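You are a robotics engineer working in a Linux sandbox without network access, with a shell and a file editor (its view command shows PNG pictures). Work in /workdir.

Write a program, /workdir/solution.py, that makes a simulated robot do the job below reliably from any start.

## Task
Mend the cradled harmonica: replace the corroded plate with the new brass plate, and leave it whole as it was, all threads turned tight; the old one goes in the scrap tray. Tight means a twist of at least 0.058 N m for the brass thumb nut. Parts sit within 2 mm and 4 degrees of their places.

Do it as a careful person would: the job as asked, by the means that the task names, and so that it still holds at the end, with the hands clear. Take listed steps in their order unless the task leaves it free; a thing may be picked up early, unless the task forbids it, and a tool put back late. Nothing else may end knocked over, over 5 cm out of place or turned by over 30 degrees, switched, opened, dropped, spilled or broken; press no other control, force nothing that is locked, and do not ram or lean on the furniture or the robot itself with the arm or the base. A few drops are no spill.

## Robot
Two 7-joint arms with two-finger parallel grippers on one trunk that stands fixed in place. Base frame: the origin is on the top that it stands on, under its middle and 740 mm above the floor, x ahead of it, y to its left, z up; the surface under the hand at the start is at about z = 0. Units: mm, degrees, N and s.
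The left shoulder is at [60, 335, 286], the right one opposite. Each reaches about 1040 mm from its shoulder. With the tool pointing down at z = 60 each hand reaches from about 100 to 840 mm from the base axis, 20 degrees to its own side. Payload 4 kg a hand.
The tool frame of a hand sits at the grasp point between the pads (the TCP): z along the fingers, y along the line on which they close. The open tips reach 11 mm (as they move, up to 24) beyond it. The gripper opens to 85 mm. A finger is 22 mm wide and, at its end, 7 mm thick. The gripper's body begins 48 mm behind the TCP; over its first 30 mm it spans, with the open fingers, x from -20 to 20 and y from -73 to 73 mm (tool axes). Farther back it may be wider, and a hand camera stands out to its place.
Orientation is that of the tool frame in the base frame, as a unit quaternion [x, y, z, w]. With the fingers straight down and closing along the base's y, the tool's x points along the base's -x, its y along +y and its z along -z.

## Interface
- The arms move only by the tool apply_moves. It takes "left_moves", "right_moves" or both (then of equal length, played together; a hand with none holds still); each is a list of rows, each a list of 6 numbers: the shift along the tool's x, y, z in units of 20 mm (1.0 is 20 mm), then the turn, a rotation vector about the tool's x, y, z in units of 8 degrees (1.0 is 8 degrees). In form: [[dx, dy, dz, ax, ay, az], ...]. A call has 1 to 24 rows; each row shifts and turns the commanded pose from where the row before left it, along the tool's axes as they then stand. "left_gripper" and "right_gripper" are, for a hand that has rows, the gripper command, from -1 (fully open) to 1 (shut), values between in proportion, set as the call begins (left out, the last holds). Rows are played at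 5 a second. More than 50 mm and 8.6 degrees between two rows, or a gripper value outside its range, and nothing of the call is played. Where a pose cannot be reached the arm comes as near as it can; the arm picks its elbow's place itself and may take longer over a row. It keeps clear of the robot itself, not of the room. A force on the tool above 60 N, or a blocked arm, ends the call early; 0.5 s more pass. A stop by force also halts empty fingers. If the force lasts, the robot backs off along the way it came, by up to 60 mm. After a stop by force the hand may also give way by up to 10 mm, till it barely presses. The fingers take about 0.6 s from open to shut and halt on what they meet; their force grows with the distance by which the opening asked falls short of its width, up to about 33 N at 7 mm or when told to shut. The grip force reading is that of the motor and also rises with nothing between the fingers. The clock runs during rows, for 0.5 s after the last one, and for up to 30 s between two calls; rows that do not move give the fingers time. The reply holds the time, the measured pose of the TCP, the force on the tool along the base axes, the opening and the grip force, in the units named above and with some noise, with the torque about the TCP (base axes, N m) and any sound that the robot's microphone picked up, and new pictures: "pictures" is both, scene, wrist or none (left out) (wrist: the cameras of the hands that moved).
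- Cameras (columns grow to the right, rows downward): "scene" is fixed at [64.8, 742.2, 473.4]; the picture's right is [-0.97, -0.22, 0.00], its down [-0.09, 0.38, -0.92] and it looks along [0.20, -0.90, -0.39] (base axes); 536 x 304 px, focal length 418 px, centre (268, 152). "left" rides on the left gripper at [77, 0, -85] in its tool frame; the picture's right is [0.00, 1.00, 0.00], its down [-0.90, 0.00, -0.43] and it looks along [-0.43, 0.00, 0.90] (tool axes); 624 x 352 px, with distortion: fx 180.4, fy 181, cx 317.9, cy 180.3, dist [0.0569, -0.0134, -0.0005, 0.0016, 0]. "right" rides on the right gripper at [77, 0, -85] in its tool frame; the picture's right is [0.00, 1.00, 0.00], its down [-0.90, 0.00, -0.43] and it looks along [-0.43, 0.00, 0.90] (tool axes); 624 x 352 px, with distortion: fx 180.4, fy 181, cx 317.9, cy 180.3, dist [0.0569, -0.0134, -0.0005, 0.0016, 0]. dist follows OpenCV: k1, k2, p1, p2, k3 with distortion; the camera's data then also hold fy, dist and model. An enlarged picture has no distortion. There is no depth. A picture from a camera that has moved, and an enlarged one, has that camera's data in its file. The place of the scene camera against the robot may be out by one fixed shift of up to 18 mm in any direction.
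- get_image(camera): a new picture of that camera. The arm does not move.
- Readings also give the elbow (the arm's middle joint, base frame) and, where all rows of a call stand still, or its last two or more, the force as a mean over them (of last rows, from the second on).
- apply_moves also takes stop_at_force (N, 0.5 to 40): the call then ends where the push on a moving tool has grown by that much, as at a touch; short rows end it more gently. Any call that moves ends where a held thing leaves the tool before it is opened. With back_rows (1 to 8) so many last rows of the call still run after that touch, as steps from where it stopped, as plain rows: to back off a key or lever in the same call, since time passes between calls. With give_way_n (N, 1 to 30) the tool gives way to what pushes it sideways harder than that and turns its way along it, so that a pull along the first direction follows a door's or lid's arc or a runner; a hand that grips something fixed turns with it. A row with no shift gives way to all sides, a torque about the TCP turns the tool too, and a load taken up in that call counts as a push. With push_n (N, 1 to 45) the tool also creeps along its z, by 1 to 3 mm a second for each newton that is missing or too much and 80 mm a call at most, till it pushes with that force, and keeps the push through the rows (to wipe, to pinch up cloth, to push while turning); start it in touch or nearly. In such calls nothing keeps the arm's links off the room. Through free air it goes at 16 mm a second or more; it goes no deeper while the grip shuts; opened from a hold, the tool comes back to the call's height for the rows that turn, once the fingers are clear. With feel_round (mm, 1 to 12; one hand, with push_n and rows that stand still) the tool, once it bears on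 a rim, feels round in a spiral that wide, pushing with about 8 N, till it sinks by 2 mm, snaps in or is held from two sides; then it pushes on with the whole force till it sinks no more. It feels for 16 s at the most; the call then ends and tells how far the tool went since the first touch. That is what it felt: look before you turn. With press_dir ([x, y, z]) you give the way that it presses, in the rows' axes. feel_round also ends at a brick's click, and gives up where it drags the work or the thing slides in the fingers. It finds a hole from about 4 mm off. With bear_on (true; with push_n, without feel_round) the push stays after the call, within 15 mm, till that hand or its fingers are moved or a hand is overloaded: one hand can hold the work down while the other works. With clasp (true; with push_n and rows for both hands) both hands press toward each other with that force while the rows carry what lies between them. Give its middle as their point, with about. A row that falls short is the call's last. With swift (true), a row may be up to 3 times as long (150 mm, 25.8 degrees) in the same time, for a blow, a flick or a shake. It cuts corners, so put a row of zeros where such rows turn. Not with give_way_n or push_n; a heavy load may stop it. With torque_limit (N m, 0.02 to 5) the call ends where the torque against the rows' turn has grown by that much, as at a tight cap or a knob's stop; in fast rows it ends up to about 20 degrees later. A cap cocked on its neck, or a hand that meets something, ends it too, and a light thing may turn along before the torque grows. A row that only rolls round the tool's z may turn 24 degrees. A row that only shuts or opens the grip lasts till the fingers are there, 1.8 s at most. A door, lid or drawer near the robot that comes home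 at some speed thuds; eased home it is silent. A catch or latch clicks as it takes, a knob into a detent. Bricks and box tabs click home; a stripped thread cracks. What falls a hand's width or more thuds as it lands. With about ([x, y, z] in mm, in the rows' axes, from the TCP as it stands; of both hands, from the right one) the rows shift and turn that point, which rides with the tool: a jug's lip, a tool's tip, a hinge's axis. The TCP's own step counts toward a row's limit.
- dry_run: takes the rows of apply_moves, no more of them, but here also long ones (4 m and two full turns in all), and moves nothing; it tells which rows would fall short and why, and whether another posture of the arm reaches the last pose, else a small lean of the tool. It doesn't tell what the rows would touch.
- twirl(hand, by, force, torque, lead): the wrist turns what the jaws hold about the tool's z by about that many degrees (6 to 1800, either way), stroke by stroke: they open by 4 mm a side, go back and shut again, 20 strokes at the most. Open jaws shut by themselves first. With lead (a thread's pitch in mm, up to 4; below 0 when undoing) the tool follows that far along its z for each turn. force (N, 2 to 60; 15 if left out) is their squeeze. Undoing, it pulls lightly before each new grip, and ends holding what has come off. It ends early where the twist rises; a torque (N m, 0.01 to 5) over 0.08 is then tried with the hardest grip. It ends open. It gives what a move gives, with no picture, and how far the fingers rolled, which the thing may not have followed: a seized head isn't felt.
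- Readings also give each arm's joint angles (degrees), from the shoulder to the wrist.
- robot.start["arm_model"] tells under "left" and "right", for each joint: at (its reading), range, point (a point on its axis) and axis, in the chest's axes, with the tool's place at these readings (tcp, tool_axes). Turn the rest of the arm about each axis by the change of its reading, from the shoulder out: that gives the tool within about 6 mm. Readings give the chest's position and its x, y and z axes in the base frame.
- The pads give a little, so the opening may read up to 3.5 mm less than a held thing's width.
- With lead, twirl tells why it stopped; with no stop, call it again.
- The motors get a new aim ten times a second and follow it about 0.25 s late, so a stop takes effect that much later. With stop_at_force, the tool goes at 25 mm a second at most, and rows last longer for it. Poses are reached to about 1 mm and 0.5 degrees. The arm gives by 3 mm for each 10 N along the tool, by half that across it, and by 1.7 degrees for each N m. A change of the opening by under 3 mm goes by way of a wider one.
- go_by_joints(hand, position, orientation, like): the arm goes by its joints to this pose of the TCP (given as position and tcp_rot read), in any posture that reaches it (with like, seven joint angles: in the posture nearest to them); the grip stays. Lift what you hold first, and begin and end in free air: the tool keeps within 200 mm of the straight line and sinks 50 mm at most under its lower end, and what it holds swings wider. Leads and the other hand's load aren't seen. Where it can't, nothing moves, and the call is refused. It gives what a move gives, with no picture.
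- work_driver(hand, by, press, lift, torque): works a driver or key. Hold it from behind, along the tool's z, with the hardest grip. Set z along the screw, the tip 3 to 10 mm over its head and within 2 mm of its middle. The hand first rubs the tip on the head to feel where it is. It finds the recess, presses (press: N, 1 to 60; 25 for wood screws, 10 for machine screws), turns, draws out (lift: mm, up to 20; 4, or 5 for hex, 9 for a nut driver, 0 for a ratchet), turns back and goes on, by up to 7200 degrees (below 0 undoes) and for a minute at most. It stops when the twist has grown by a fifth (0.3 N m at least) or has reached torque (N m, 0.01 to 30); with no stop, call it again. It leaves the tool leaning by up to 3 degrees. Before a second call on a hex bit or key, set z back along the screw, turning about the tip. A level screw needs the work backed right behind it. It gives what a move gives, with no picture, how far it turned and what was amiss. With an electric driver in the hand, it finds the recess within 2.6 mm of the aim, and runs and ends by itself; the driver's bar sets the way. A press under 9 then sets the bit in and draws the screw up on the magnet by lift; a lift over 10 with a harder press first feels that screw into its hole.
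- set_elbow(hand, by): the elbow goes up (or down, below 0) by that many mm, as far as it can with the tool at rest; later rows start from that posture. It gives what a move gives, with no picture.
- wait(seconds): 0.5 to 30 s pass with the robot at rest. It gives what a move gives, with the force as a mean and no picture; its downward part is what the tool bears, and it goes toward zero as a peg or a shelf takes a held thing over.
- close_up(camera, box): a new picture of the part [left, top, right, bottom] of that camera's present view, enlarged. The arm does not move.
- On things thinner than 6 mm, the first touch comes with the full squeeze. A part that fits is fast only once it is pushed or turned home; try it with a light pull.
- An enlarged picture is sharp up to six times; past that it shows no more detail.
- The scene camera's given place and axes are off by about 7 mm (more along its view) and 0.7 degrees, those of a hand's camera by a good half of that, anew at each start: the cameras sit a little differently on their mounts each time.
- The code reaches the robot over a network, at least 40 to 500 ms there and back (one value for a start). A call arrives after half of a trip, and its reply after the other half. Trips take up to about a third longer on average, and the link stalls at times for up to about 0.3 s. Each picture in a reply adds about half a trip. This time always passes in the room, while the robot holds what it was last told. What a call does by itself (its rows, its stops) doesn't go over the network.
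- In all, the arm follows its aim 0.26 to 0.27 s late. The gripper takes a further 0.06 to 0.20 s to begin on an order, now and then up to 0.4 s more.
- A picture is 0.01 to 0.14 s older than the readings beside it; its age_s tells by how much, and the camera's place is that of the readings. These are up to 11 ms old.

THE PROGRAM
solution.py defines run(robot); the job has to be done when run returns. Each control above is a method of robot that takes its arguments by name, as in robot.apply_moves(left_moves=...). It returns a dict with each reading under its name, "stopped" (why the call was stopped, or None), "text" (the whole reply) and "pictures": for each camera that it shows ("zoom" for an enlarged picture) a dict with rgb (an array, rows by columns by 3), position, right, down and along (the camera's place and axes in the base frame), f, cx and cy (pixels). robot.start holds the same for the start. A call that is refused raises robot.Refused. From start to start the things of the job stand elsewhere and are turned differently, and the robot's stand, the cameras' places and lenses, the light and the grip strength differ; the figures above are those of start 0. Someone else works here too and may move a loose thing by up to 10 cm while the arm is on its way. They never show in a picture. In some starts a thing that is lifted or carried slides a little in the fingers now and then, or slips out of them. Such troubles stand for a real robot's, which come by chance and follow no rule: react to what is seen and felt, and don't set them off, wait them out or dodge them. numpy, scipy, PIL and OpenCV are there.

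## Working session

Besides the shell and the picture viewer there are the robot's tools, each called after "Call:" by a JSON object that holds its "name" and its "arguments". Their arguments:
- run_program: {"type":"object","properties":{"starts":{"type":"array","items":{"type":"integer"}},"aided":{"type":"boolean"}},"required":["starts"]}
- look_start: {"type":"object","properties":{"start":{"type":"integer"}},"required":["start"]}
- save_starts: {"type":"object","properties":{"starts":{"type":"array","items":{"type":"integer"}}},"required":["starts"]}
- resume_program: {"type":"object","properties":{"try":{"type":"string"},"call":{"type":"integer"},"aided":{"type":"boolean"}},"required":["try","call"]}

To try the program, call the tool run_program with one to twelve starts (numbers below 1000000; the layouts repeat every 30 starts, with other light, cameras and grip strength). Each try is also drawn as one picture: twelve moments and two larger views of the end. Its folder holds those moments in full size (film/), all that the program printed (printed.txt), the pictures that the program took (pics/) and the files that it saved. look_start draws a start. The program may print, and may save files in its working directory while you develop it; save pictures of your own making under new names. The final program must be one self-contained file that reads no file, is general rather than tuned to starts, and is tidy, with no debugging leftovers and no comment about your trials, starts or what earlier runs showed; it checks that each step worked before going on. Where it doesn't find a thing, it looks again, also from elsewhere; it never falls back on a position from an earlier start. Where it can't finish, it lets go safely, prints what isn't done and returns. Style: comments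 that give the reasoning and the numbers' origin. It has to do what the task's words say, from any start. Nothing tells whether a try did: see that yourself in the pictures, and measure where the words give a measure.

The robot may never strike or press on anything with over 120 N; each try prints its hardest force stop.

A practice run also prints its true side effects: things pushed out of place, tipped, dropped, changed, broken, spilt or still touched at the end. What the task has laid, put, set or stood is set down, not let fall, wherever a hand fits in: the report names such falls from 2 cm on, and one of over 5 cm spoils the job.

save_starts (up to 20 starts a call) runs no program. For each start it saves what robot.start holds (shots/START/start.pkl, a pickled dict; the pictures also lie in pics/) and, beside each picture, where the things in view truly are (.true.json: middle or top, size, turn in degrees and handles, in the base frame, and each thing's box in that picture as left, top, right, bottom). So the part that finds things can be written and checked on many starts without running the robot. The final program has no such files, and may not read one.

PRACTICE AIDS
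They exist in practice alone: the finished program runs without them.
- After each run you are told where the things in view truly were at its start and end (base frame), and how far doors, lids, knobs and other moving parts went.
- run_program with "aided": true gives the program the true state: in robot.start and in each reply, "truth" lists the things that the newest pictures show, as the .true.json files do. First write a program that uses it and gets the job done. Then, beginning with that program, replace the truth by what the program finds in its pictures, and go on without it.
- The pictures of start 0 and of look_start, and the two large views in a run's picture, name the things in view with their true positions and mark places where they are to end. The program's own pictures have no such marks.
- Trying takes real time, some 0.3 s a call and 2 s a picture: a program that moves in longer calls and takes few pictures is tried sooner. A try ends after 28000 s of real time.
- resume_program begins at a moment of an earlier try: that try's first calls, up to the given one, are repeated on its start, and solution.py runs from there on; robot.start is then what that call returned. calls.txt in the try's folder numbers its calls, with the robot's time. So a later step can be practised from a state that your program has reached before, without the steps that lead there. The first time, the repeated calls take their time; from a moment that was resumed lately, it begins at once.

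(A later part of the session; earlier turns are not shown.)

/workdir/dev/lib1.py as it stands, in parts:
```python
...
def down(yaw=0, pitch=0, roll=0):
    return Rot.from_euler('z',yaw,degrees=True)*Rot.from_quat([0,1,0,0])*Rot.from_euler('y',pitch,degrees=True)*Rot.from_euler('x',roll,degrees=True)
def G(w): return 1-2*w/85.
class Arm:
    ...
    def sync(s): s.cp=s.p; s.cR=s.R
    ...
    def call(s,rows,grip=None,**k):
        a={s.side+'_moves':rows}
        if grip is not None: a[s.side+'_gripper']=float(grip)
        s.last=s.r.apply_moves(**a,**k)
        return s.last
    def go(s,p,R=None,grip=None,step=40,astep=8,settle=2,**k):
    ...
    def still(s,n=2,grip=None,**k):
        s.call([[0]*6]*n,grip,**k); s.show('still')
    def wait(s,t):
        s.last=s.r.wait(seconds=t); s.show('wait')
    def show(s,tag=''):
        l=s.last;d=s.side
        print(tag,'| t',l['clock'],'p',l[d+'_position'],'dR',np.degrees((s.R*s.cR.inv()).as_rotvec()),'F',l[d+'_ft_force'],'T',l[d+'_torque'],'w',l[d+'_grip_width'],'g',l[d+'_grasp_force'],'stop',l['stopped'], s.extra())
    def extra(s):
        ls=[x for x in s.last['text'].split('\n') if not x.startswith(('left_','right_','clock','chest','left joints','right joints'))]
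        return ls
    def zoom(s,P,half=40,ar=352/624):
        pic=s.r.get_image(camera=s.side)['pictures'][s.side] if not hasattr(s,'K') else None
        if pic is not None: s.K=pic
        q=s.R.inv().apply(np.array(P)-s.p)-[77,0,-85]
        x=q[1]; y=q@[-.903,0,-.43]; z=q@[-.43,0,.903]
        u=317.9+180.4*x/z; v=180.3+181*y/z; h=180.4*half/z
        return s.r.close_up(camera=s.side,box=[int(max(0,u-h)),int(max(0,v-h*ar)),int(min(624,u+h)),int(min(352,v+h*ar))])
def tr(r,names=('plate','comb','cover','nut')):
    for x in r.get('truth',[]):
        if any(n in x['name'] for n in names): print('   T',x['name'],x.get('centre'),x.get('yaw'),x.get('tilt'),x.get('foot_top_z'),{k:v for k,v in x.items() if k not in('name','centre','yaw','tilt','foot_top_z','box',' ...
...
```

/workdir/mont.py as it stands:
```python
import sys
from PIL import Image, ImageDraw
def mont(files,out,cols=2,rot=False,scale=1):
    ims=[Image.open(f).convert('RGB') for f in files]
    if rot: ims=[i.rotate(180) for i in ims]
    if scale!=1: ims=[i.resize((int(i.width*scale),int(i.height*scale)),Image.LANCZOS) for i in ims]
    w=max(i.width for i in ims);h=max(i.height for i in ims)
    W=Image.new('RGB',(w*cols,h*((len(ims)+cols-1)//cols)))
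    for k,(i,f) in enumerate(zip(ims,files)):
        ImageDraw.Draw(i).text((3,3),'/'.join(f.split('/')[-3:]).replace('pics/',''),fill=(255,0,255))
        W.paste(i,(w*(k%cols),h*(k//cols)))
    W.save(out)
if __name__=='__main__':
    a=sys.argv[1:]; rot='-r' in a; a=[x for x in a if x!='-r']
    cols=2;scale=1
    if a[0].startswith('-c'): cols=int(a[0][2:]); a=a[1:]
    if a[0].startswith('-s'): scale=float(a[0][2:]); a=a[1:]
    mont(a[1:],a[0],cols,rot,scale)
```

View /workdir/pics/b.png

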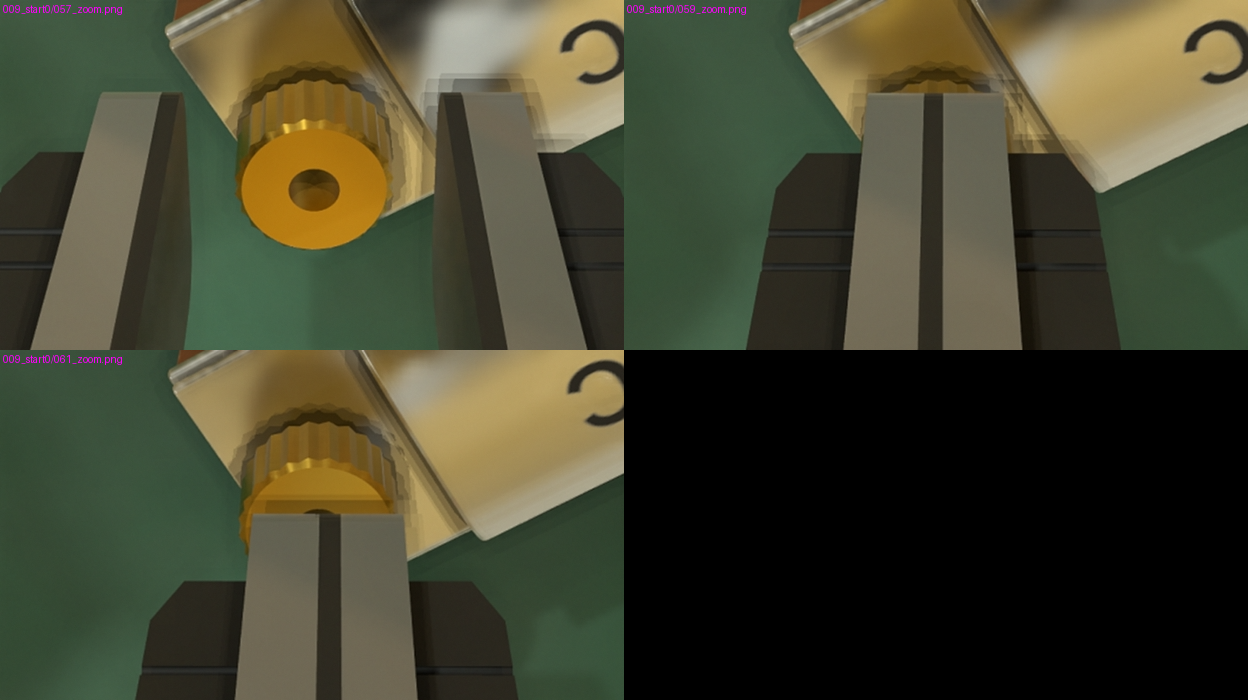

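```bash
cd /workdir; cat >> dev/lib1.py <<'E'
def _roll(s,deg,grip=None,step=24,pre=1,**k):
    n=int(np.ceil(abs(deg)/step))
    rows=[[0]*6]*(pre if grip is not None else 0)+[[0,0,0,0,0,deg/n/8]]*n
    s.call(rows,grip,**k)
    if s.last['stopped']: s.sync()
    else: s.cR=s.cR*Rot.from_euler('z',deg,degrees=True)
    s.show('roll %d'%deg)
Arm.roll=_roll
def _show(s,tag=''):
    l=s.last;d=s.side
    print(tag,'| t',l['clock'],'p',l[d+'_position'],'e',s.p-s.cp,'dR %.1f'%np.degrees((s.R*s.cR.inv()).magnitude()),'F',l.get(d+'_mean force',l[d+'_ft_force']),'Tz',l[d+'_torque'][2],'w',l[d+'_grip_width'],'g',l[d+'_grasp_force'],'q7',l[d+'_joint angles'][6],[x[:110] for x in s.extra()] or '')
Arm.show=_show
def _to(s,p,R=None,grip=None,**k):
    # long rows first, short ones at the end
    R=s.cR if R is None else R
    p=np.array(p,float)
    rows=s.rows(p,R,30,8)+[[0,0,.002,0,0,0],[0,0,-.002,0,0,0]]*2
    s.cp=p; s.cR=R
    while rows:
        s.call(rows[:24],grip,**k); rows=rows[24:]
        if s.last['stopped']: s.sync(); break
    s.show('to %s'%p)
Arm.to=_to
def nutinfo(r,y):
    for x in r.get('truth',[]):
        if 'nut' in x['name'] and abs(x['centre'][1]-y)<30: print('   T',x['centre'],x['yaw'],x['tilt'],x['foot_top_z'])
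E
cat > dev/e7.py <<'E'
def run(robot):
    t0=time.time()
    R=Arm(robot,'right'); L=Arm(robot,'left')
    R.to([217,22,110],down(-90),grip=G(24))
    R.roll(144)
    R.to([217,22,72])
    robot.get_image(camera='right')
    for i in range(16):
        R.roll(-288,grip=G(9)); nutinfo(R.last,22)
        p=R.cp.copy()
        R.go(p+[0,0,2],step=1,settle=3); nutinfo(R.last,22)
        F=R.last['right_mean force'][2]
        if abs(F)<1.5:
            R.zoom([217,22,52],30)
            break
        R.go(p+[0,0,.55],settle=0)
        R.roll(288,grip=G(22)); nutinfo(R.last,22)
    print(time.time()-t0)
    R.go(R.cp+[0,0,6],step=2,settle=3); nutinfo(R.last,22)
    r=R.zoom([217,22,52],30); tr(r)
    R.to(R.cp+[20,0,0],down(-90))
    r=R.zoom([217,22,45],20); tr(r)
    R.to([297,70,60])
    r=R.zoom([297,70,15],30); tr(r)
E
cat dev/lib1.py dev/e7.py > solution.py
```

```text
(no output)
```

Call:
{"name": "run_program", "arguments": {"starts": [0], "aided": true}}

```text
start 0: the program ran to its end; ended at 40 s after 18 calls; force stops 0; side effects: harp lid is still touched; harp nut1 is still touched; picture: runs/010_start0/film.png
truly, at the start (base frame, mm): brass plate middle [212.0, -120.0, 18.0], turned -90.0 degrees; wooden comb middle [217.0, 95.0, 33.0], turned -90.0 degrees; silver plate middle [217.0, 95.0, 39.0], turned -90.0 degrees; top cover middle [217.0, 95.0, 43.0], turned -90.0 degrees; brass thumb nut middle [217.0, 168.0, 47.0], turned -90.0 degrees; brass thumb nut middle [217.0, 22.0, 47.0], turned -90.0 degrees; corroded plate middle [217.0, 95.0, 28.0], turned -90.0 degrees; harp scrap top [317.0, -115.0, 13.0], turned -90.0 degrees; scrap tray middle [317.0, -115.0, 19.0], turned -90.0 degrees; harmonica leaflet middle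 [505.0, 90.0, 133.0], turned -97.0 degrees; repair board middle [262.0, 95.0, 13.0], turned -90.0 degrees; blue plug middle [459.0, -278.0, 6.0], turned -90.0 degrees; blue patch lead middle [362.0, -301.0, 3.0]; trackball ball middle [214.0, -299.0, 31.0], turned 101.0 degrees; blue plug middle [459.0, -323.0, 6.0], turned -90.0 degrees; small white dish middle [214.0, -299.0, 10.0], turned -79.0 degrees
truly, at the end (base frame, mm): brass plate middle [212.0, -120.0, 18.0], turned -90.0 degrees; wooden comb middle [230.0, 108.0, 35.0], turned -31.0 degrees; silver plate middle [231.0, 108.0, 40.0], turned -31.0 degrees; top cover middle [231.0, 108.0, 44.0], turned -31.0 degrees; brass thumb nut middle [170.0, 144.0, 60.0], turned -31.0 degrees; brass thumb nut middle [294.0, 71.0, 36.0], turned -22.0 degrees; corroded plate middle [229.0, 109.0, 29.0], turned -31.0 degrees; harp scrap top [317.0, -115.0, 13.0], turned -90.0 degrees; repair board middle [262.0, 95.0, 13.0], turned -90.0 degrees; lower cover middle [230.0, 108.0, 36.0], turned -31.0 degrees; scrap tray middle [317.0, -115.0, 19.0], turned -90.0 degrees; harmonica leaflet middle [505.0, 90.0, 133.0], turned -97.0 degrees; trackball ball middle [214.0, -299.0, 31.0], turned 101.0 degrees; blue patch lead middle [362.0, -301.0, 3.0]; small white dish middle [214.0, -299.0, 10.0], turned -79.0 degrees; blue plug middle [459.0, -278.0, 6.0], turned -90.0 degrees
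  72.6] | t 16.6 p [217.3, 21.0, 72.9] e [ 0.3  -1.    0.35] dR 0.2 F [-0.8, 2.3, 0.7] Tz -0.03 w 13.3 g 17.4 q7 110.4 
roll 288 | t 21.7 p [216.8, 21.9, 72.0] e [-0.2  -0.1  -0.55] dR 0.3 F [0.8, -0.1, 0.3] Tz -0.01 w 22.4 g 0.0 q7 -72.6 
   T [217.0, 21.0, 47.0] -150.0 0 [42.0, 53.0]
roll -288 | t 26.8 p [217.3, 21.4, 72.2] e [ 0.3  -0.6  -0.35] dR 0.3 F [-1.1, -1.3, 0.1] Tz -0.01 w 12.9 g 17.0 q7 114.5 
   T [217.0, 21.0, 48.0] 122.0 0 [42.0, 53.0]
go [217.   22.   74.6] | t 28.5 p [217.2, 21.5, 73.9] e [ 0.2  -0.5  -0.65] dR 0.3 F [0.07, 0.6, -0.93] Tz 0.0 w 12.9 g 17.3 q7 114.5 
   T [217.0, 22.0, 49.0] 121.0 1 [44.0, 55.0]
39.73363780975342
go [217.   22.   80.6] | t 31.1 p [216.9, 21.6, 80.1] e [-0.1  -0.4  -0.45] dR 0.3 F [0.17, 0.24, -1.68] Tz -0.03 w 12.9 g 16.8 q7 115.2 
   T [217.0, 21.0, 55.0] 121.0 3 [49.0, 61.0]
   T brass plate [212.0, -120.0, 18.0] -90.0 0 [17.0, 19.0] {}
   T wooden comb [217.0, 94.0, 37.0] -90.0 3 [28.0, 47.0] {}
   T silver plate [217.0, 94.0, 43.0] -90.0 3 [38.0, 48.0] {}
   T top cover [217.0, 94.0, 47.0] -90.0 3 [39.0, 54.0] {}
   T brass thumb nut [217.0, 167.0, 47.0] -90.0 3 [41.0, 53.0] {}
   T brass thumb nut [217.0, 21.0, 55.0] 121.0 3 [49.0, 61.0] {}
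   T corroded plate [217.0, 93.0, 32.0] -90.0 3 [27.0, 37.0] {}
   T lower cover [217.0, 94.0, 38.0] -90.0 3 [21.0, 56.0] {}
to [237.    22.    80.55] | t 36.8 p [236.9, 21.7, 80.1] e [-0.1  -0.3  -0.45] dR 0.1 F [-0.45, 0.34, -1.27] Tz -0.02 w 13.4 g 17.9 q7 4.1 
   T brass plate [212.0, -120.0, 18.0] -90.0 0 [17.0, 19.0] {}
   T wooden comb [223.0, 93.0, 39.0] -81.0 6 [29.0, 48.0] {}
   T silver plate [224.0, 93.0, 44.0] -81.0 6 [39.0, 50.0] {}
   T top cover [224.0, 93.0, 48.0] -81.0 6 [40.0, 56.0] {}
   T brass thumb nut [213.0, 165.0, 49.0] -81.0 6 [42.0, 55.0] {}
   T brass thumb nut [236.0, 21.0, 55.0] -22.0 6 [49.0, 62.0] {}
   T corroded plate [223.0, 92.0, 33.0] -81.0 6 [28.0, 38.0] {}
to [297.  70.  60.] | t 39.3 p [294.5, 71.1, 61.5] e [-2.5  1.1  1.5] dR 0.1 F [1.21, -0.14, 2.03] Tz -0.03 w 13.4 g 17.9 q7 8.9 
   T brass plate [212.0, -120.0, 18.0] -90.0 0 [17.0, 19.0] {}
   T wooden comb [230.0, 108.0, 35.0] -31.0 10 [16.0, 54.0] {}
   T silver plate [231.0, 108.0, 40.0] -31.0 10 [25.0, 55.0] {}
   T top cover [231.0, 108.0, 44.0] -31.0 10 [27.0, 61.0] {}
   T brass thumb nut [170.0, 144.0, 60.0] -31.0 10 [53.0, 67.0] {}
   T brass thumb nut [294.0, 71.0, 36.0] -22.0 10 [29.0, 43.0] {}
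   T corroded plate [229.0, 109.0, 29.0] -31.0 10 [14.0, 44.0] {}
```

```bash
cd /workdir; D=$(ls -d runs/* | tail -1); echo $D; head -50 $D/printed.txt; python3 mont.py -c2 -s1 pics/b.png $D/pics/*zoom.png
```

```text
runs/010_start0
to [217.  22. 110.] | t 3.9 p [217.8, 19.9, 110.4] e [ 0.8 -2.1  0.4] dR 0.4 F [-0.09, -0.08, -0.33] Tz -0.02 w 23.7 g 0.1 q7 20.9 
roll 144 | t 6.6 p [216.8, 21.4, 110.4] e [-0.2 -0.6  0.4] dR 0.4 F [0.4, 0.8, 0.1] Tz -0.02 w 23.7 g 0.0 q7 -68.8 
to [217.  22.  72.] | t 8.6 p [217.0, 20.6, 72.6] e [ 0.  -1.4  0.6] dR 0.0 F [0.28, 0.28, -0.16] Tz -0.01 w 23.7 g 0.1 q7 -66.1 
roll -288 | t 13.9 p [217.1, 21.9, 72.1] e [ 0.1 -0.1  0.1] dR 0.3 F [-1.2, -0.4, 3.3] Tz -0.01 w 13.3 g 17.4 q7 110.3 
   T [217.0, 22.0, 47.0] -150.0 0 [42.0, 53.0]
go [217.  22.  74.] | t 15.7 p [217.2, 21.2, 73.7] e [ 0.2 -0.8 -0.3] dR 0.2 F [-0.35, 1.48, -2.11] Tz -0.01 w 13.3 g 17.5 q7 110.5 
   T [218.0, 22.0, 49.0] -150.0 1 [43.0, 54.0]
go [217.   22.   72.6] | t 16.6 p [217.3, 21.0, 72.9] e [ 0.3  -1.    0.35] dR 0.2 F [-0.8, 2.3, 0.7] Tz -0.03 w 13.3 g 17.4 q7 110.4 
roll 288 | t 21.7 p [216.8, 21.9, 72.0] e [-0.2  -0.1  -0.55] dR 0.3 F [0.8, -0.1, 0.3] Tz -0.01 w 22.4 g 0.0 q7 -72.6 
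   T [217.0, 21.0, 47.0] -150.0 0 [42.0, 53.0]
roll -288 | t 26.8 p [217.3, 21.4, 72.2] e [ 0.3  -0.6  -0.35] dR 0.3 F [-1.1, -1.3, 0.1] Tz -0.01 w 12.9 g 17.0 q7 114.5 
   T [217.0, 21.0, 48.0] 122.0 0 [42.0, 53.0]
go [217.   22.   74.6] | t 28.5 p [217.2, 21.5, 73.9] e [ 0.2  -0.5  -0.65] dR 0.3 F [0.07, 0.6, -0.93] Tz 0.0 w 12.9 g 17.3 q7 114.5 
   T [217.0, 22.0, 49.0] 121.0 1 [44.0, 55.0]
39.73363780975342
go [217.   22.   80.6] | t 31.1 p [216.9, 21.6, 80.1] e [-0.1  -0.4  -0.45] dR 0.3 F [0.17, 0.24, -1.68] Tz -0.03 w 12.9 g 16.8 q7 115.2 
   T [217.0, 21.0, 55.0] 121.0 3 [49.0, 61.0]
   T brass plate [212.0, -120.0, 18.0] -90.0 0 [17.0, 19.0] {}
   T wooden comb [217.0, 94.0, 37.0] -90.0 3 [28.0, 47.0] {}
   T silver plate [217.0, 94.0, 43.0] -90.0 3 [38.0, 48.0] {}
   T top cover [217.0, 94.0, 47.0] -90.0 3 [39.0, 54.0] {}
   T brass thumb nut [217.0, 167.0, 47.0] -90.0 3 [41.0, 53.0] {}
   T brass thumb nut [217.0, 21.0, 55.0] 121.0 3 [49.0, 61.0] {}
   T corroded plate [217.0, 93.0, 32.0] -90.0 3 [27.0, 37.0] {}
   T lower cover [217.0, 94.0, 38.0] -90.0 3 [21.0, 56.0] {}
to [237.    22.    80.55] | t 36.8 p [236.9, 21.7, 80.1] e [-0.1  -0.3  -0.45] dR 0.1 F [-0.45, 0.34, -1.27] Tz -0.02 w 13.4 g 17.9 q7 4.1 
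   T brass plate [212.0, -120.0, 18.0] -90.0 0 [17.0, 19.0] {}
   T wooden comb [223.0, 93.0, 39.0] -81.0 6 [29.0, 48.0] {}
   T silver plate [224.0, 93.0, 44.0] -81.0 6 [39.0, 50.0] {}
   T top cover [224.0, 93.0, 48.0] -81.0 6 [40.0, 56.0] {}
   T brass thumb nut [213.0, 165.0, 49.0] -81.0 6 [42.0, 55.0] {}
   T brass thumb nut [236.0, 21.0, 55.0] -22.0 6 [49.0, 62.0] {}
   T corroded plate [223.0, 92.0, 33.0] -81.0 6 [28.0, 38.0] {}
to [297.  70.  60.] | t 39.3 p [294.5, 71.1, 61.5] e [-2.5  1.1  1.5] dR 0.1 F [1.21, -0.14, 2.03] Tz -0.03 w 13.4 g 17.9 q7 8.9 
   T brass plate [212.0, -120.0, 18.0] -90.0 0 [17.0, 19.0] {}
   T wooden comb [230.0, 108.0, 35.0] -31.0 10 [16.0, 54.0] {}
   T silver plate [231.0, 108.0, 40.0] -31.0 10 [25.0, 55.0] {}
   T top cover [231.0, 108.0, 44.0] -31.0 10 [27.0, 61.0] {}
   T brass thumb nut [170.0, 144.0, 60.0] -31.0 10 [53.0, 67.0] {}
   T brass thumb nut [294.0, 71.0, 36.0] -22.0 10 [29.0, 43.0] {}
   T corroded plate [229.0, 109.0, 29.0] -31.0 10 [14.0, 44.0] {}
```

View /workdir/pics/b.png

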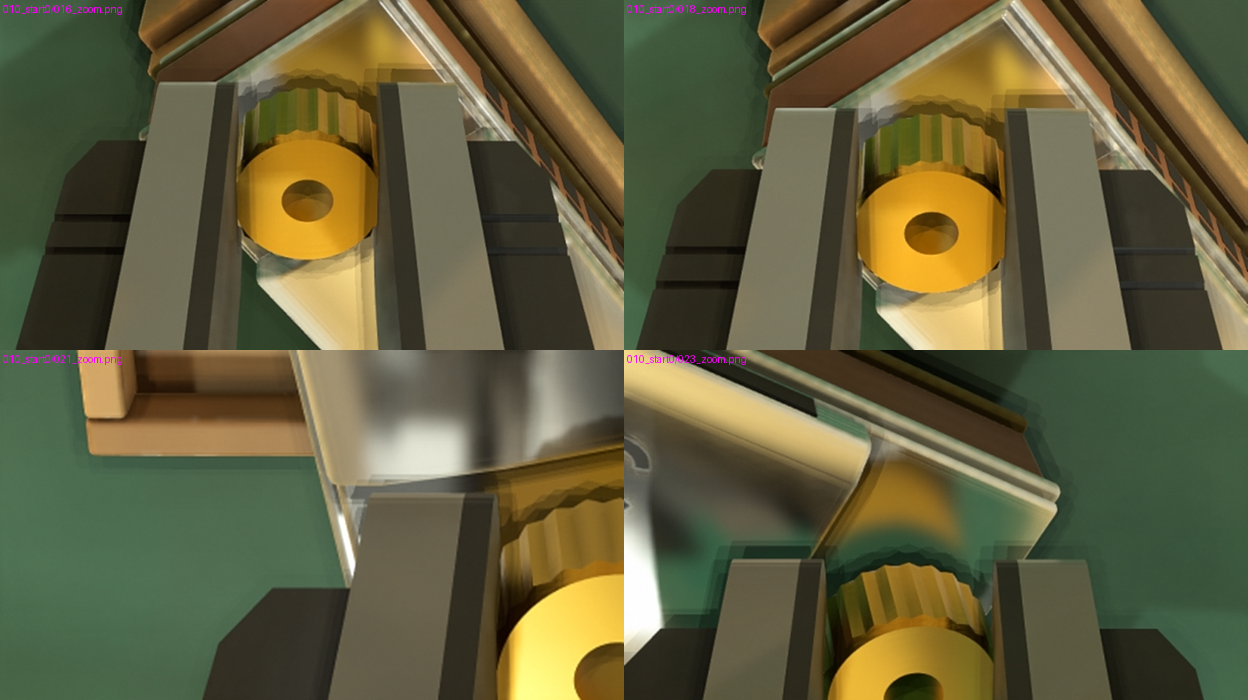

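```bash
cd /workdir; cat > dev/e7.py <<'E'
def run(robot):
    t0=time.time()
    R=Arm(robot,'right'); L=Arm(robot,'left')
    R.to([217,22,110],down(-90),grip=G(24))
    R.roll(144)
    R.to([217,22,72])
    robot.get_image(camera='right')
    for i in range(14):
        print(R.last['right_joint angles'],R.last['right_elbow'])
        R.roll(-288,grip=G(9)); nutinfo(R.last,22)
        print(R.last['right_joint angles'],R.last['right_elbow'])
        n=[x for x in R.last['truth'] if 'nut' in x['name'] and x['centre'][1]<60][0]
        R.roll(288,grip=G(22)); nutinfo(R.last,22)
        R.go([217,22,72+max(0,n['foot_top_z'][1]-52.5)],settle=0)
        R.zoom([217,22,n['foot_top_z'][1]],20)
    print(time.time()-t0)
    R.still(1,grip=G(9))
    R.go(R.cp+[0,0,6],step=2,settle=5); nutinfo(R.last,22)
    r=R.zoom([217,22,52],30); tr(r)
    R.to(R.cp+[0,-30,0],down(-90))
    r=R.zoom([217,22,45],20); tr(r)
E
cat dev/lib1.py dev/e7.py > solution.py
```

```text
(no output)
```

Call:
{"name": "run_program", "arguments": {"starts": [0], "aided": true}}

```text
start 0: the program ran to its end; ended at 175 s after 66 calls; force stops 0; side effects: harp nut1 is still touched; picture: runs/011_start0/film.png
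truly, at the start (base frame, mm): brass plate middle [212.0, -120.0, 18.0], turned -90.0 degrees; wooden comb middle [217.0, 95.0, 33.0], turned -90.0 degrees; silver plate middle [217.0, 95.0, 39.0], turned -90.0 degrees; top cover middle [217.0, 95.0, 43.0], turned -90.0 degrees; brass thumb nut middle [217.0, 168.0, 47.0], turned -90.0 degrees; brass thumb nut middle [217.0, 22.0, 47.0], turned -90.0 degrees; corroded plate middle [217.0, 95.0, 28.0], turned -90.0 degrees; harp scrap top [317.0, -115.0, 13.0], turned -90.0 degrees; scrap tray middle [317.0, -115.0, 19.0], turned -90.0 degrees; harmonica leaflet middle [505.0, 90.0, 133.0], turned -97.0 degrees; repair board middle [262.0, 95.0, 13.0], turned -90.0 degrees; blue plug middle [459.0, -278.0, 6.0], turned -90.0 degrees; blue patch lead middle [362.0, -301.0, 3.0]; trackball ball middle [214.0, -299.0, 31.0], turned 101.0 degrees; blue plug middle [459.0, -323.0, 6.0], turned -90.0 degrees; small white dish middle [214.0, -299.0, 10.0], turned -79.0 degrees
truly, at the end (base frame, mm): brass plate middle [212.0, -120.0, 18.0], turned -90.0 degrees; wooden comb middle [216.0, 70.0, 36.0], turned -90.0 degrees; silver plate middle [216.0, 70.0, 42.0], turned -90.0 degrees; top cover middle [216.0, 70.0, 46.0], turned -90.0 degrees; brass thumb nut middle [216.0, 143.0, 47.0], turned -90.0 degrees; brass thumb nut middle [216.0, -3.0, 56.0], turned -14.0 degrees; corroded plate middle [217.0, 70.0, 30.0], turned -90.0 degrees; harp scrap top [317.0, -115.0, 13.0], turned -90.0 degrees; repair board middle [262.0, 95.0, 13.0], turned -90.0 degrees; scrap tray middle [317.0, -115.0, 19.0], turned -90.0 degrees; trackball ball middle [214.0, -299.0, 31.0], turned 101.0 degrees; harmonica leaflet middle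 [505.0, 90.0, 133.0], turned -97.0 degrees; small white dish middle [214.0, -299.0, 10.0], turned -79.0 degrees; blue patch lead middle [362.0, -301.0, 3.0]; blue plug middle [459.0, -278.0, 6.0], turned -90.0 degrees; blue plug middle [459.0, -323.0, 6.0], turned -90.0 degrees
.3, 1.5] Tz -0.02 w 12.7 g 17.4 q7 111.2 
   T [218.0, 23.0, 51.0] -14.0 0 [45.0, 56.0]
[23.5, 53.5, -69.5, 114.6, 60.4, 59.9, 111.2] [373.6, -205.0, 540.6]
roll 288 | t 152.9 p [217.0, 22.0, 77.2] e [ 0.   0.  -0.3] dR 0.4 F [0.1, 0.3, -0.3] Tz -0.02 w 22.2 g 0.1 q7 -70.4 
   T [217.0, 23.0, 51.0] -14.0 0 [45.0, 56.0]
go [217.   22.   75.5] | t 153.8 p [217.0, 21.1, 74.6] e [ 0.  -0.9 -0.9] dR 0.1 F [0.2, 0.1, 0.1] Tz 0.01 w 22.2 g 0.1 q7 -69.9 
[105.6, 42.8, 59.9, 118.0, -50.3, 49.8, -69.9] [-12.8, -49.3, 593.0]
roll -288 | t 159.0 p [217.6, 22.3, 76.4] e [0.6 0.3 0.9] dR 0.3 F [-0.8, -0.8, 0.0] Tz -0.02 w 12.9 g 17.5 q7 110.3 
   T [218.0, 23.0, 51.0] -14.0 0 [45.0, 56.0]
[22.9, 54.9, -70.9, 114.6, 61.7, 61.0, 110.3] [380.4, -205.5, 531.1]
roll 288 | t 163.8 p [216.7, 22.2, 75.9] e [-0.3  0.2  0.4] dR 0.2 F [-0.5, 1.1, 1.0] Tz 0.01 w 22.5 g 0.1 q7 -71.1 
   T [217.0, 23.0, 51.0] -14.0 0 [45.0, 56.0]
go [217.   22.   75.5] | t 164.8 p [216.9, 21.7, 75.0] e [-0.1 -0.3 -0.5] dR 0.1 F [0.12, 0.02, 0.19] Tz 0.01 w 22.5 g 0.0 q7 -70.9 
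212.0366518497467
still | t 166.5 p [216.9, 21.7, 75.0] e [-0.1 -0.3 -0.5] dR 0.1 F [0.25, 0.04, 0.05] Tz 0.01 w 14.4 g 19.3 q7 -71.0 
go [217.   22.   81.5] | t 168.8 p [216.5, 21.4, 81.1] e [-0.5 -0.6 -0.4] dR 0.2 F [0.11, 0.18, -1.09] Tz 0.03 w 14.4 g 19.7 q7 -71.7 
   T [216.0, 22.0, 57.0] -15.0 3 [51.0, 63.0]
   T brass plate [212.0, -120.0, 18.0] -90.0 0 [17.0, 19.0] {}
   T wooden comb [217.0, 94.0, 37.0] -90.0 3 [28.0, 45.0] {}
   T silver plate [217.0, 94.0, 42.0] -90.0 3 [38.0, 47.0] {}
   T top cover [216.0, 95.0, 46.0] -90.0 3 [39.0, 53.0] {}
   T brass thumb nut [216.0, 168.0, 47.0] -90.0 3 [41.0, 53.0] {}
   T brass thumb nut [216.0, 22.0, 57.0] -15.0 3 [51.0, 63.0] {}
   T corroded plate [217.0, 94.0, 31.0] -90.0 3 [27.0, 35.0] {}
   T lower cover [217.0, 94.0, 37.0] -90.0 3 [21.0, 54.0] {}
to [217.   -8.   81.5] | t 174.5 p [216.2, -8.7, 81.1] e [-0.8 -0.7 -0.4] dR 0.1 F [0.23, 0.1, -0.21] Tz 0.03 w 13.7 g 18.1 q7 43.2 
   T brass plate [212.0, -120.0, 18.0] -90.0 0 [17.0, 19.0] {}
   T wooden comb [216.0, 70.0, 36.0] -90.0 2 [28.0, 44.0] {}
   T silver plate [216.0, 70.0, 42.0] -90.0 2 [38.0, 46.0] {}
   T top cover [216.0, 70.0, 46.0] -90.0 2 [40.0, 52.0] {}
   T brass thumb nut [216.0, 143.0, 47.0] -90.0 2 [41.0, 52.0] {}
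   T brass thumb nut [216.0, -3.0, 56.0] -14.0 2 [50.0, 62.0] {}
   T corroded plate [217.0, 70.0, 30.0] -90.0 2 [27.0, 34.0] {}
   T lower cover [216.0, 70.0, 37.0] -90.0 2 [21.0, 53.0] {}
```

```bash
cd /workdir; D=$(ls -d runs/* | tail -1); echo $D; head -100 $D/printed.txt | cut -c1-150; python3 mont.py -c4 -s0.7 pics/b.png $D/pics/*zoom.png
```

```text
runs/011_start0
to [217.  22. 110.] | t 3.9 p [217.8, 19.7, 110.5] e [ 0.8 -2.3  0.5] dR 0.2 F [-0.08, -0.11, -0.3] Tz -0.02 w 23.7 g 0.1 q7 21.1 
roll 144 | t 6.6 p [217.3, 21.7, 110.5] e [ 0.3 -0.3  0.5] dR 0.4 F [0.7, 0.9, 0.2] Tz -0.02 w 23.7 g 0.0 q7 -69.5 
to [217.  22.  72.] | t 8.6 p [217.1, 20.7, 72.4] e [ 0.1 -1.3  0.4] dR 0.3 F [0.26, 0.31, -0.15] Tz -0.01 w 23.7 g 0.1 q7 -66.0 
[108.2, 46.1, 65.1, 118.3, -54.4, 53.2, -66.0] [-29.1, -33.7, 572.2]
roll -288 | t 14.1 p [217.2, 22.1, 72.0] e [0.2 0.1 0. ] dR 0.2 F [0.6, 0.4, 0.0] Tz 0.0 w 12.7 g 17.7 q7 110.1 
   T [217.0, 23.0, 47.0] -150.0 0 [42.0, 53.0]
[23.7, 54.0, -68.9, 115.1, 61.6, 58.9, 110.1] [371.4, -202.0, 537.5]
roll 288 | t 18.8 p [216.9, 21.5, 71.1] e [-0.1 -0.5 -0.9] dR 0.1 F [0.0, 0.1, 0.3] Tz 0.01 w 22.3 g 0.0 q7 -71.3 
   T [217.0, 22.0, 47.0] -150.0 0 [42.0, 53.0]
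go [217.   22.   72.5] | t 19.9 p [216.9, 21.5, 71.1] e [-0.1 -0.5 -1.4] dR 0.1 F [0.2, -0.3, 0.3] Tz -0.04 w 22.3 g 0.0 q7 -71.3 
[104.1, 42.0, 57.1, 118.2, -49.3, 47.9, -71.3] [1.6, -51.7, 596.2]
roll -288 | t 25.5 p [217.1, 21.8, 72.6] e [ 0.1 -0.2  0.1] dR 0.4 F [0.1, 0.2, 0.8] Tz 0.04 w 12.8 g 17.4 q7 110.0 
   T [218.0, 23.0, 48.0] 121.0 0 [42.0, 53.0]
[23.3, 55.0, -70.1, 114.8, 62.0, 60.4, 110.0] [376.9, -203.3, 533.8]
roll 288 | t 30.4 p [216.6, 21.8, 71.8] e [-0.4 -0.2 -0.7] dR 0.3 F [0.6, 0.7, -0.5] Tz 0.0 w 22.4 g 0.1 q7 -66.0 
   T [217.0, 23.0, 48.0] 121.0 0 [42.0, 53.0]
go [217.   22.   72.5] | t 31.3 p [216.8, 21.3, 72.1] e [-0.2 -0.7 -0.4] dR 0.3 F [-0.02, 0.0, 0.13] Tz -0.04 w 22.4 g 0.1 q7 -65.9 
[107.8, 46.0, 64.8, 118.3, -54.6, 53.2, -65.9] [-24.3, -34.9, 575.7]
roll -288 | t 36.6 p [217.0, 21.9, 72.2] e [ 0.  -0.1 -0.3] dR 0.3 F [0.4, -1.4, 2.2] Tz 0.02 w 12.8 g 17.1 q7 111.7 
   T [218.0, 23.0, 48.0] 31.0 0 [43.0, 54.0]
[24.8, 51.8, -66.1, 115.2, 59.7, 56.4, 111.7] [359.4, -199.1, 547.8]
roll 288 | t 41.5 p [215.8, 21.9, 73.4] e [-1.2 -0.1  0.9] dR 0.3 F [0.2, -0.4, -0.6] Tz 0.01 w 22.6 g 0.1 q7 -73.8 
   T [217.0, 23.0, 48.0] 31.0 0 [43.0, 54.0]
go [217.   22.   73.5] | t 42.5 p [214.8, 22.1, 73.3] e [-2.2  0.1 -0.2] dR 0.2 F [-0.4, 0.5, 0.8] Tz -0.01 w 22.6 g 0.1 q7 -73.9 
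[102.9, 40.3, 54.3, 117.9, -46.6, 46.4, -73.9] [6.0, -59.0, 604.0]
roll -288 | t 47.9 p [217.6, 21.8, 73.9] e [ 0.6 -0.2  0.4] dR 0.3 F [-0.5, 0.1, 3.1] Tz 0.02 w 12.8 g 16.6 q7 112.6 
   T [218.0, 22.0, 49.0] -59.0 0 [43.0, 54.0]
[24.5, 51.5, -66.1, 115.1, 59.1, 56.3, 112.6] [359.1, -204.1, 551.1]
roll 288 | t 52.6 p [216.6, 21.7, 73.5] e [-0.4 -0.3  0. ] dR 0.2 F [-0.3, -0.1, -0.2] Tz 0.0 w 22.3 g 0.1 q7 -65.0 
   T [217.0, 22.0, 49.0] -59.0 0 [43.0, 54.0]
go [217.   22.   73.5] | t 53.6 p [216.9, 21.4, 73.4] e [-0.1 -0.6 -0.1] dR 0.3 F [0.15, 0.11, 0.14] Tz 0.0 w 22.3 g 0.0 q7 -64.8 
[108.7, 46.9, 66.6, 118.3, -55.4, 54.6, -64.8] [-30.6, -31.5, 570.2]
roll -288 | t 58.7 p [216.5, 22.0, 74.2] e [-0.5  0.   0.7] dR 0.1 F [-0.3, 0.7, -0.5] Tz 0.0 w 12.7 g 17.1 q7 114.9 
   T [217.0, 22.0, 50.0] -149.0 0 [45.0, 56.0]
[26.4, 48.8, -62.1, 115.0, 56.0, 53.4, 114.9] [345.6, -199.6, 566.7]
roll 288 | t 63.8 p [216.1, 21.6, 73.7] e [-0.9 -0.4  0.2] dR 0.5 F [-0.5, -0.9, -0.3] Tz 0.02 w 22.5 g 0.2 q7 -65.7 
   T [217.0, 22.0, 49.0] -149.0 0 [44.0, 55.0]
go [217.   22.   75.5] | t 64.8 p [216.3, 22.0, 75.0] e [-0.7  0.  -0.5] dR 0.4 F [0.9, 0.3, -0.3] Tz 0.01 w 22.5 g 0.1 q7 -65.7 
[108.7, 46.2, 66.2, 118.3, -54.9, 54.0, -65.7] [-30.4, -33.6, 573.2]
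roll -288 | t 70.0 p [217.4, 21.6, 76.2] e [ 0.4 -0.4  0.7] dR 0.4 F [-0.7, 0.5, -0.6] Tz -0.01 w 13.1 g 16.9 q7 108.0 
   T [218.0, 22.0, 51.0] 122.0 1 [45.0, 56.0]
[22.2, 56.8, -73.5, 115.1, 64.1, 63.3, 108.0] [388.0, -206.0, 517.0]
roll 288 | t 74.9 p [216.1, 21.8, 76.3] e [-0.9 -0.2  0.8] dR 0.3 F [0.9, -0.6, 0.2] Tz -0.04 w 22.4 g 0.1 q7 -68.3 
   T [217.0, 22.0, 50.0] 122.0 0 [44.0, 55.0]
go [217.   22.   75.5] | t 75.9 p [216.3, 21.4, 76.0] e [-0.7 -0.6  0.5] dR 0.2 F [0.04, -0.04, -0.01] Tz 0.01 w 22.4 g 0.1 q7 -68.1 
[107.4, 44.5, 63.3, 117.9, -52.2, 52.3, -68.1] [-20.4, -43.4, 582.0]
roll -288 | t 81.3 p [217.8, 21.6, 75.7] e [ 0.8 -0.4  0.2] dR 0.3 F [-2.5, -2.2, 2.2] Tz 0.0 w 13.0 g 16.8 q7 110.1 
   T [218.0, 22.0, 50.0] 31.0 1 [45.0, 56.0]
[22.9, 55.0, -70.9, 114.8, 62.0, 61.0, 110.1] [375.7, -203.6, 530.1]
roll 288 | t 86.7 p [217.3, 21.6, 75.9] e [ 0.3 -0.4  0.4] dR 0.2 F [0.8, 0.1, -0.6] Tz 0.03 w 22.4 g 0.0 q7 -71.1 
   T [217.0, 23.0, 50.0] 32.0 0 [45.0, 56.0]
go [217.   22.   75.5] | t 87.7 p [217.4, 21.3, 75.8] e [ 0.4 -0.7  0.3] dR 0.1 F [0.03, -0.08, 0.09] Tz 0.03 w 22.4 g 0.1 q7 -70.9 
[104.9, 42.0, 58.6, 117.9, -49.2, 49.1, -70.9] [-4.7, -55.6, 594.9]
roll -288 | t 93.0 p [216.9, 21.9, 76.0] e [-0.1 -0.1  0.5] dR 0.2 F [0.4, -0.9, 0.2] Tz 0.05 w 12.7 g 17.1 q7 115.3 
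   T [218.0, 23.0, 51.0] -59.0 0 [46.0, 57.0]
[25.9, 48.9, -62.7, 114.8, 55.8, 53.8, 115.3] [344.8, -202.0, 565.2]
roll 288 | t 98.1 p [217.2, 22.6, 74.9] e [ 0.2  0.6 -0.6] dR 0.5 F [0.3, 0.6, 0.0] Tz -0.03 w 22.4 g 0.0 q7 -65.9 
   T [217.0, 23.0, 51.0] -59.0 0 [45.0, 56.0]
go [217.   22.   76.5] | t 99.1 p [216.8, 22.1, 75.7] e [-0.2  0.1 -0.8] dR 0.4 F [-0.4, 0.1, -0.7] Tz -0.01 w 22.4 g 0.1 q7 -65.8 
[108.5, 46.0, 65.9, 118.2, -54.5, 53.8, -65.8] [-27.2, -36.1, 573.7]
roll -288 | t 104.4 p [217.2, 22.2, 76.3] e [ 0.2  0.2 -0.2] dR 0.2 F [0.7, -0.2, 0.6] Tz -0.01 w 13.7 g 18.2 q7 110.4 
   T [217.0, 22.0, 52.0] -137.0 0 [46.0, 57.0]
[23.3, 53.8, -69.7, 114.9, 61.2, 59.6, 110.4] [370.2, -205.6, 539.7]
roll 288 | t 109.3 p [216.1, 22.7, 76.2] e [-0.9  0.7 -0.3] dR 0.3 F [-0.4, 0.1, -1.1] Tz 0.01 w 21.8 g 0.0 q7 -67.0 
   T [217.0, 22.0, 51.0] -139.0 0 [45.0, 56.0]
go [217.   22.   76.5] | t 110.3 p [216.4, 22.0, 76.2] e [-0.6  0.  -0.3] dR 0.4 F [-0.3, 0.08, 0.06] Tz 0.01 w 21.8 g 0.0 q7 -66.8 
[107.9, 45.2, 64.6, 118.1, -53.5, 53.0, -66.8] [-26.6, -38.6, 578.7]
roll -288 | t 115.6 p [217.7, 22.0, 76.4] e [ 0.7  0.  -0.1] dR 0.3 F [-0.4, 0.1, 0.1] Tz 0.0 w 14.0 g 18.5 q7 113.9 
   T [218.0, 22.0, 51.0] 148.0 0 [46.0, 57.0]
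[25.2, 49.8, -64.3, 115.0, 57.3, 55.0, 113.9] [351.1, -202.8, 559.5]
roll 288 | t 120.4 p [216.0, 21.4, 76.0] e [-1.  -0.6 -0.5] dR 0.3 F [-0.3, -1.4, -0.2] Tz -0.02 w 22.0 g 0.1 q7 -69.7 
   T [218.0, 22.0, 51.0] 148.0 0 [45.0, 56.0]
go [217.   22.   76.5] | t 121.3 p [216.2, 21.2, 75.9] e [-0.8 -0.8 -0.6] dR 0.3 F [-0.24, 0.28, 0.2] Tz -0.02 w 22.0 g 0.1 q7 -69.9 
[105.9, 42.7, 60.4, 118.2, -50.6, 49.9, -69.9] [-13.3, -46.1, 589.9]
roll -288 | t 126.5 p [217.2, 21.9, 76.8] e [ 0.2 -0.1  0.3] dR 0.4 F [-0.3, 0.5, -0.9] Tz 0.0 w 12.9 g 15.1 q7 111.8 
   T [217.0, 22.0, 52.0] 77.0 1 [46.0, 58.0]
[23.9, 52.7, -68.2, 114.7, 59.9, 58.6, 111.8] [366.1, -202.7, 547.6]
roll 288 | t 131.3 p [217.5, 22.0, 76.0] e [ 0.5  0.  -0.5] dR 0.2 F [-0.4, -0.2, 0.1] Tz 0.0 w 22.2 g 0.0 q7 -74.6 
   T [217.0, 22.0, 51.0] 77.0 0 [45.0, 56.0]
go [217.   22.   77.5] | t 132.2 p [216.8, 21.5, 76.7] e [-0.2 -0.5 -0.8] dR 0.2 F [-0.1, 0.8, -0.1] Tz 0.0 w 22.2 g 0.0 q7 -74.7 
[102.7, 39.6, 54.1, 117.8, -45.6, 46.2, -74.7] [7.0, -63.4, 605.4]
roll -288 | t 137.3 p [217.3, 22.0, 78.0] e [0.3 0.  0.5] dR 0.3 F [-0.1, -0.3, -0.1] Tz 0.02 w 13.2 g 17.8 q7 113.8 
   T [217.0, 22.0, 52.0] -16.0 3 [46.0, 58.0]
[24.7, 50.4, -65.4, 114.8, 57.5, 55.8, 113.8] [354.2, -203.7, 557.4]
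roll 288 | t 142.1 p [216.5, 22.0, 76.5] e [-0.5  0.  -1. ] dR 0.3 F [-0.3, -0.4, 0.5] Tz 0.0 w 22.6 g 0.1 q7 -66.0 
   T [217.0, 23.0, 51.0] -16.0 0 [45.0, 56.0]
go [217.   22.   77.5] | t 143.1 p [216.5, 22.1, 76.6] e [-0.5  0.1 -0.9] dR 0.3 F [0.16, -0.25, 0.11] Tz 0.01 w 22.6 g 0.0 q7 -65.9 
[108.7, 46.0, 66.2, 118.1, -54.3, 54.1, -65.9] [-29.6, -35.7, 572.5]
roll -288 | t 148.2 p [217.1, 21.8, 78.0] e [ 0.1 -0.2  0.5] dR 0.4 F [0.6, -1.3, 1.5] Tz -0.02 w 12.7 g 17.4 q7 111.2 
   T [218.0, 23.0, 51.0] -14.0 0 [45.0, 56.0]
[23.5, 53.5, -69.5, 114.6, 60.4, 59.9, 111.2] [373.6, -205.0, 540.6]
roll 288 | t 152.9 p [217.0, 22.0, 77.2] e [ 0.   0.  -0.3] dR 0.4 F [0.1, 0.3, -0.3] Tz -0.02 w 22.2 g 0.1 q7 -70.4 
   T [217.0, 23.0, 51.0] -14.0 0 [45.0, 56.0]
go [217.   22.   75.5] | t 153.8 p [217.0, 21.1, 74.6] e [ 0.  -0.9 -0.9] dR 0.1 F [0.2, 0.1, 0.1] Tz 0.01 w 22.2 g 0.1 q7 -69.9 
[105.6, 42.8, 59.9, 118.0, -50.3, 49.8, -69.9] [-12.8, -49.3, 593.0]
roll -288 | t 159.0 p [217.6, 22.3, 76.4] e [0.6 0.3 0.9] dR 0.3 F [-0.8, -0.8, 0.0] Tz -0.02 w 12.9 g 17.5 q7 110.3 
   T [218.0, 23.0, 51.0] -14.0 0 [45.0, 56.0]
[22.9, 54.9, -70.9, 114.6, 61.7, 61.0, 110.3] [380.4, -205.5, 531.1]
roll 288 | t 163.8 p [216.7, 22.2, 75.9] e [-0.3  0.2  0.4] dR 0.2 F [-0.5, 1.1, 1.0] Tz 0.01 w 22.5 g 0.1 q7 -71.1 
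   T [217.0, 23.0, 51.0] -14.0 0 [45.0, 56.0]
```

View /workdir/pics/b.png

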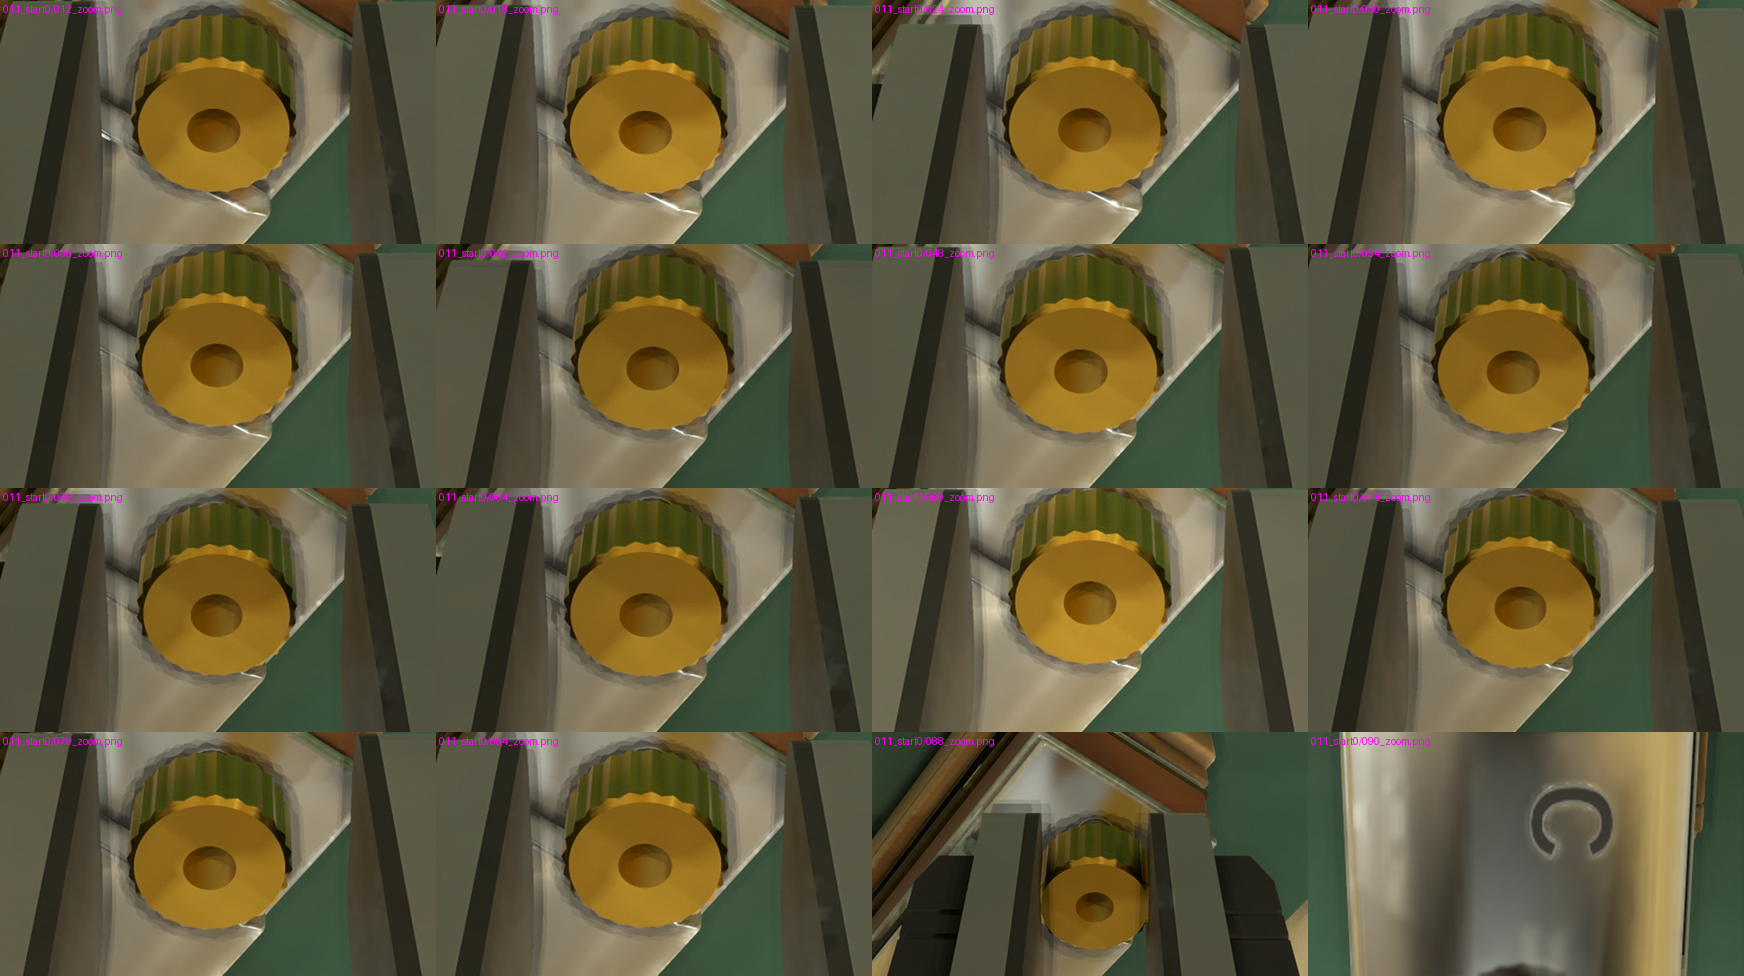

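```bash
cd /workdir; sed -n 28,42p runs/011_start0/calls.txt; cat >> dev/lib1.py <<'E'
def low(r):
    for x in r.get('truth',[]):
        if 'top cover' in x['name']: return x['tilt'],x['foot_top_z']
E
cat > dev/e8.py <<'E'
def run(robot):
    R=Arm(robot,'right'); R.show('start'); R.cp=np.array([217,22,75.5])+0; R.cR=down(-90)*Rot.from_euler('z',144,degrees=True)
    robot.get_image(camera='right')
    R.still(1,grip=G(9))
    R.roll(-270); nutinfo(R.last,22)
    R.roll(270,grip=G(22))
    R.still(1,grip=G(9)); nutinfo(R.last,22)
    for i in range(7):
        p=R.cp.copy()
        R.go(p+[0,0,4],step=1,settle=0); R.wait(1.5); nutinfo(R.last,22); print(low(R.last))
        if low(R.last)[0]<1: break
        R.go(p+[0,0,.1],step=1,settle=0)
        R.roll(-45); nutinfo(R.last,22)
    R.go(R.cp+[0,0,4],step=1,settle=0); R.wait(1.5); nutinfo(R.last,22); print(low(R.last))
    R.zoom([217,22,52],20)
    R.to(R.cp+[0,0,15],down(-90))
    R.zoom([217,22,45],15)
    R.to(R.cp+[0,-30,0],down(-90))
    R.zoom([217,22,45],15)
E
cat dev/lib1.py dev/e8.py > solution.py
```

```text
28 75.9 s apply_moves
29 76.1 s close_up
30 81.3 s apply_moves
31 86.7 s apply_moves
32 87.7 s apply_moves
33 87.9 s close_up
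34 93.0 s apply_moves
35 98.1 s apply_moves
36 99.1 s apply_moves
37 99.3 s close_up
38 104.4 s apply_moves
39 109.3 s apply_moves
40 110.3 s apply_moves
41 110.6 s close_up
42 115.6 s apply_moves
```

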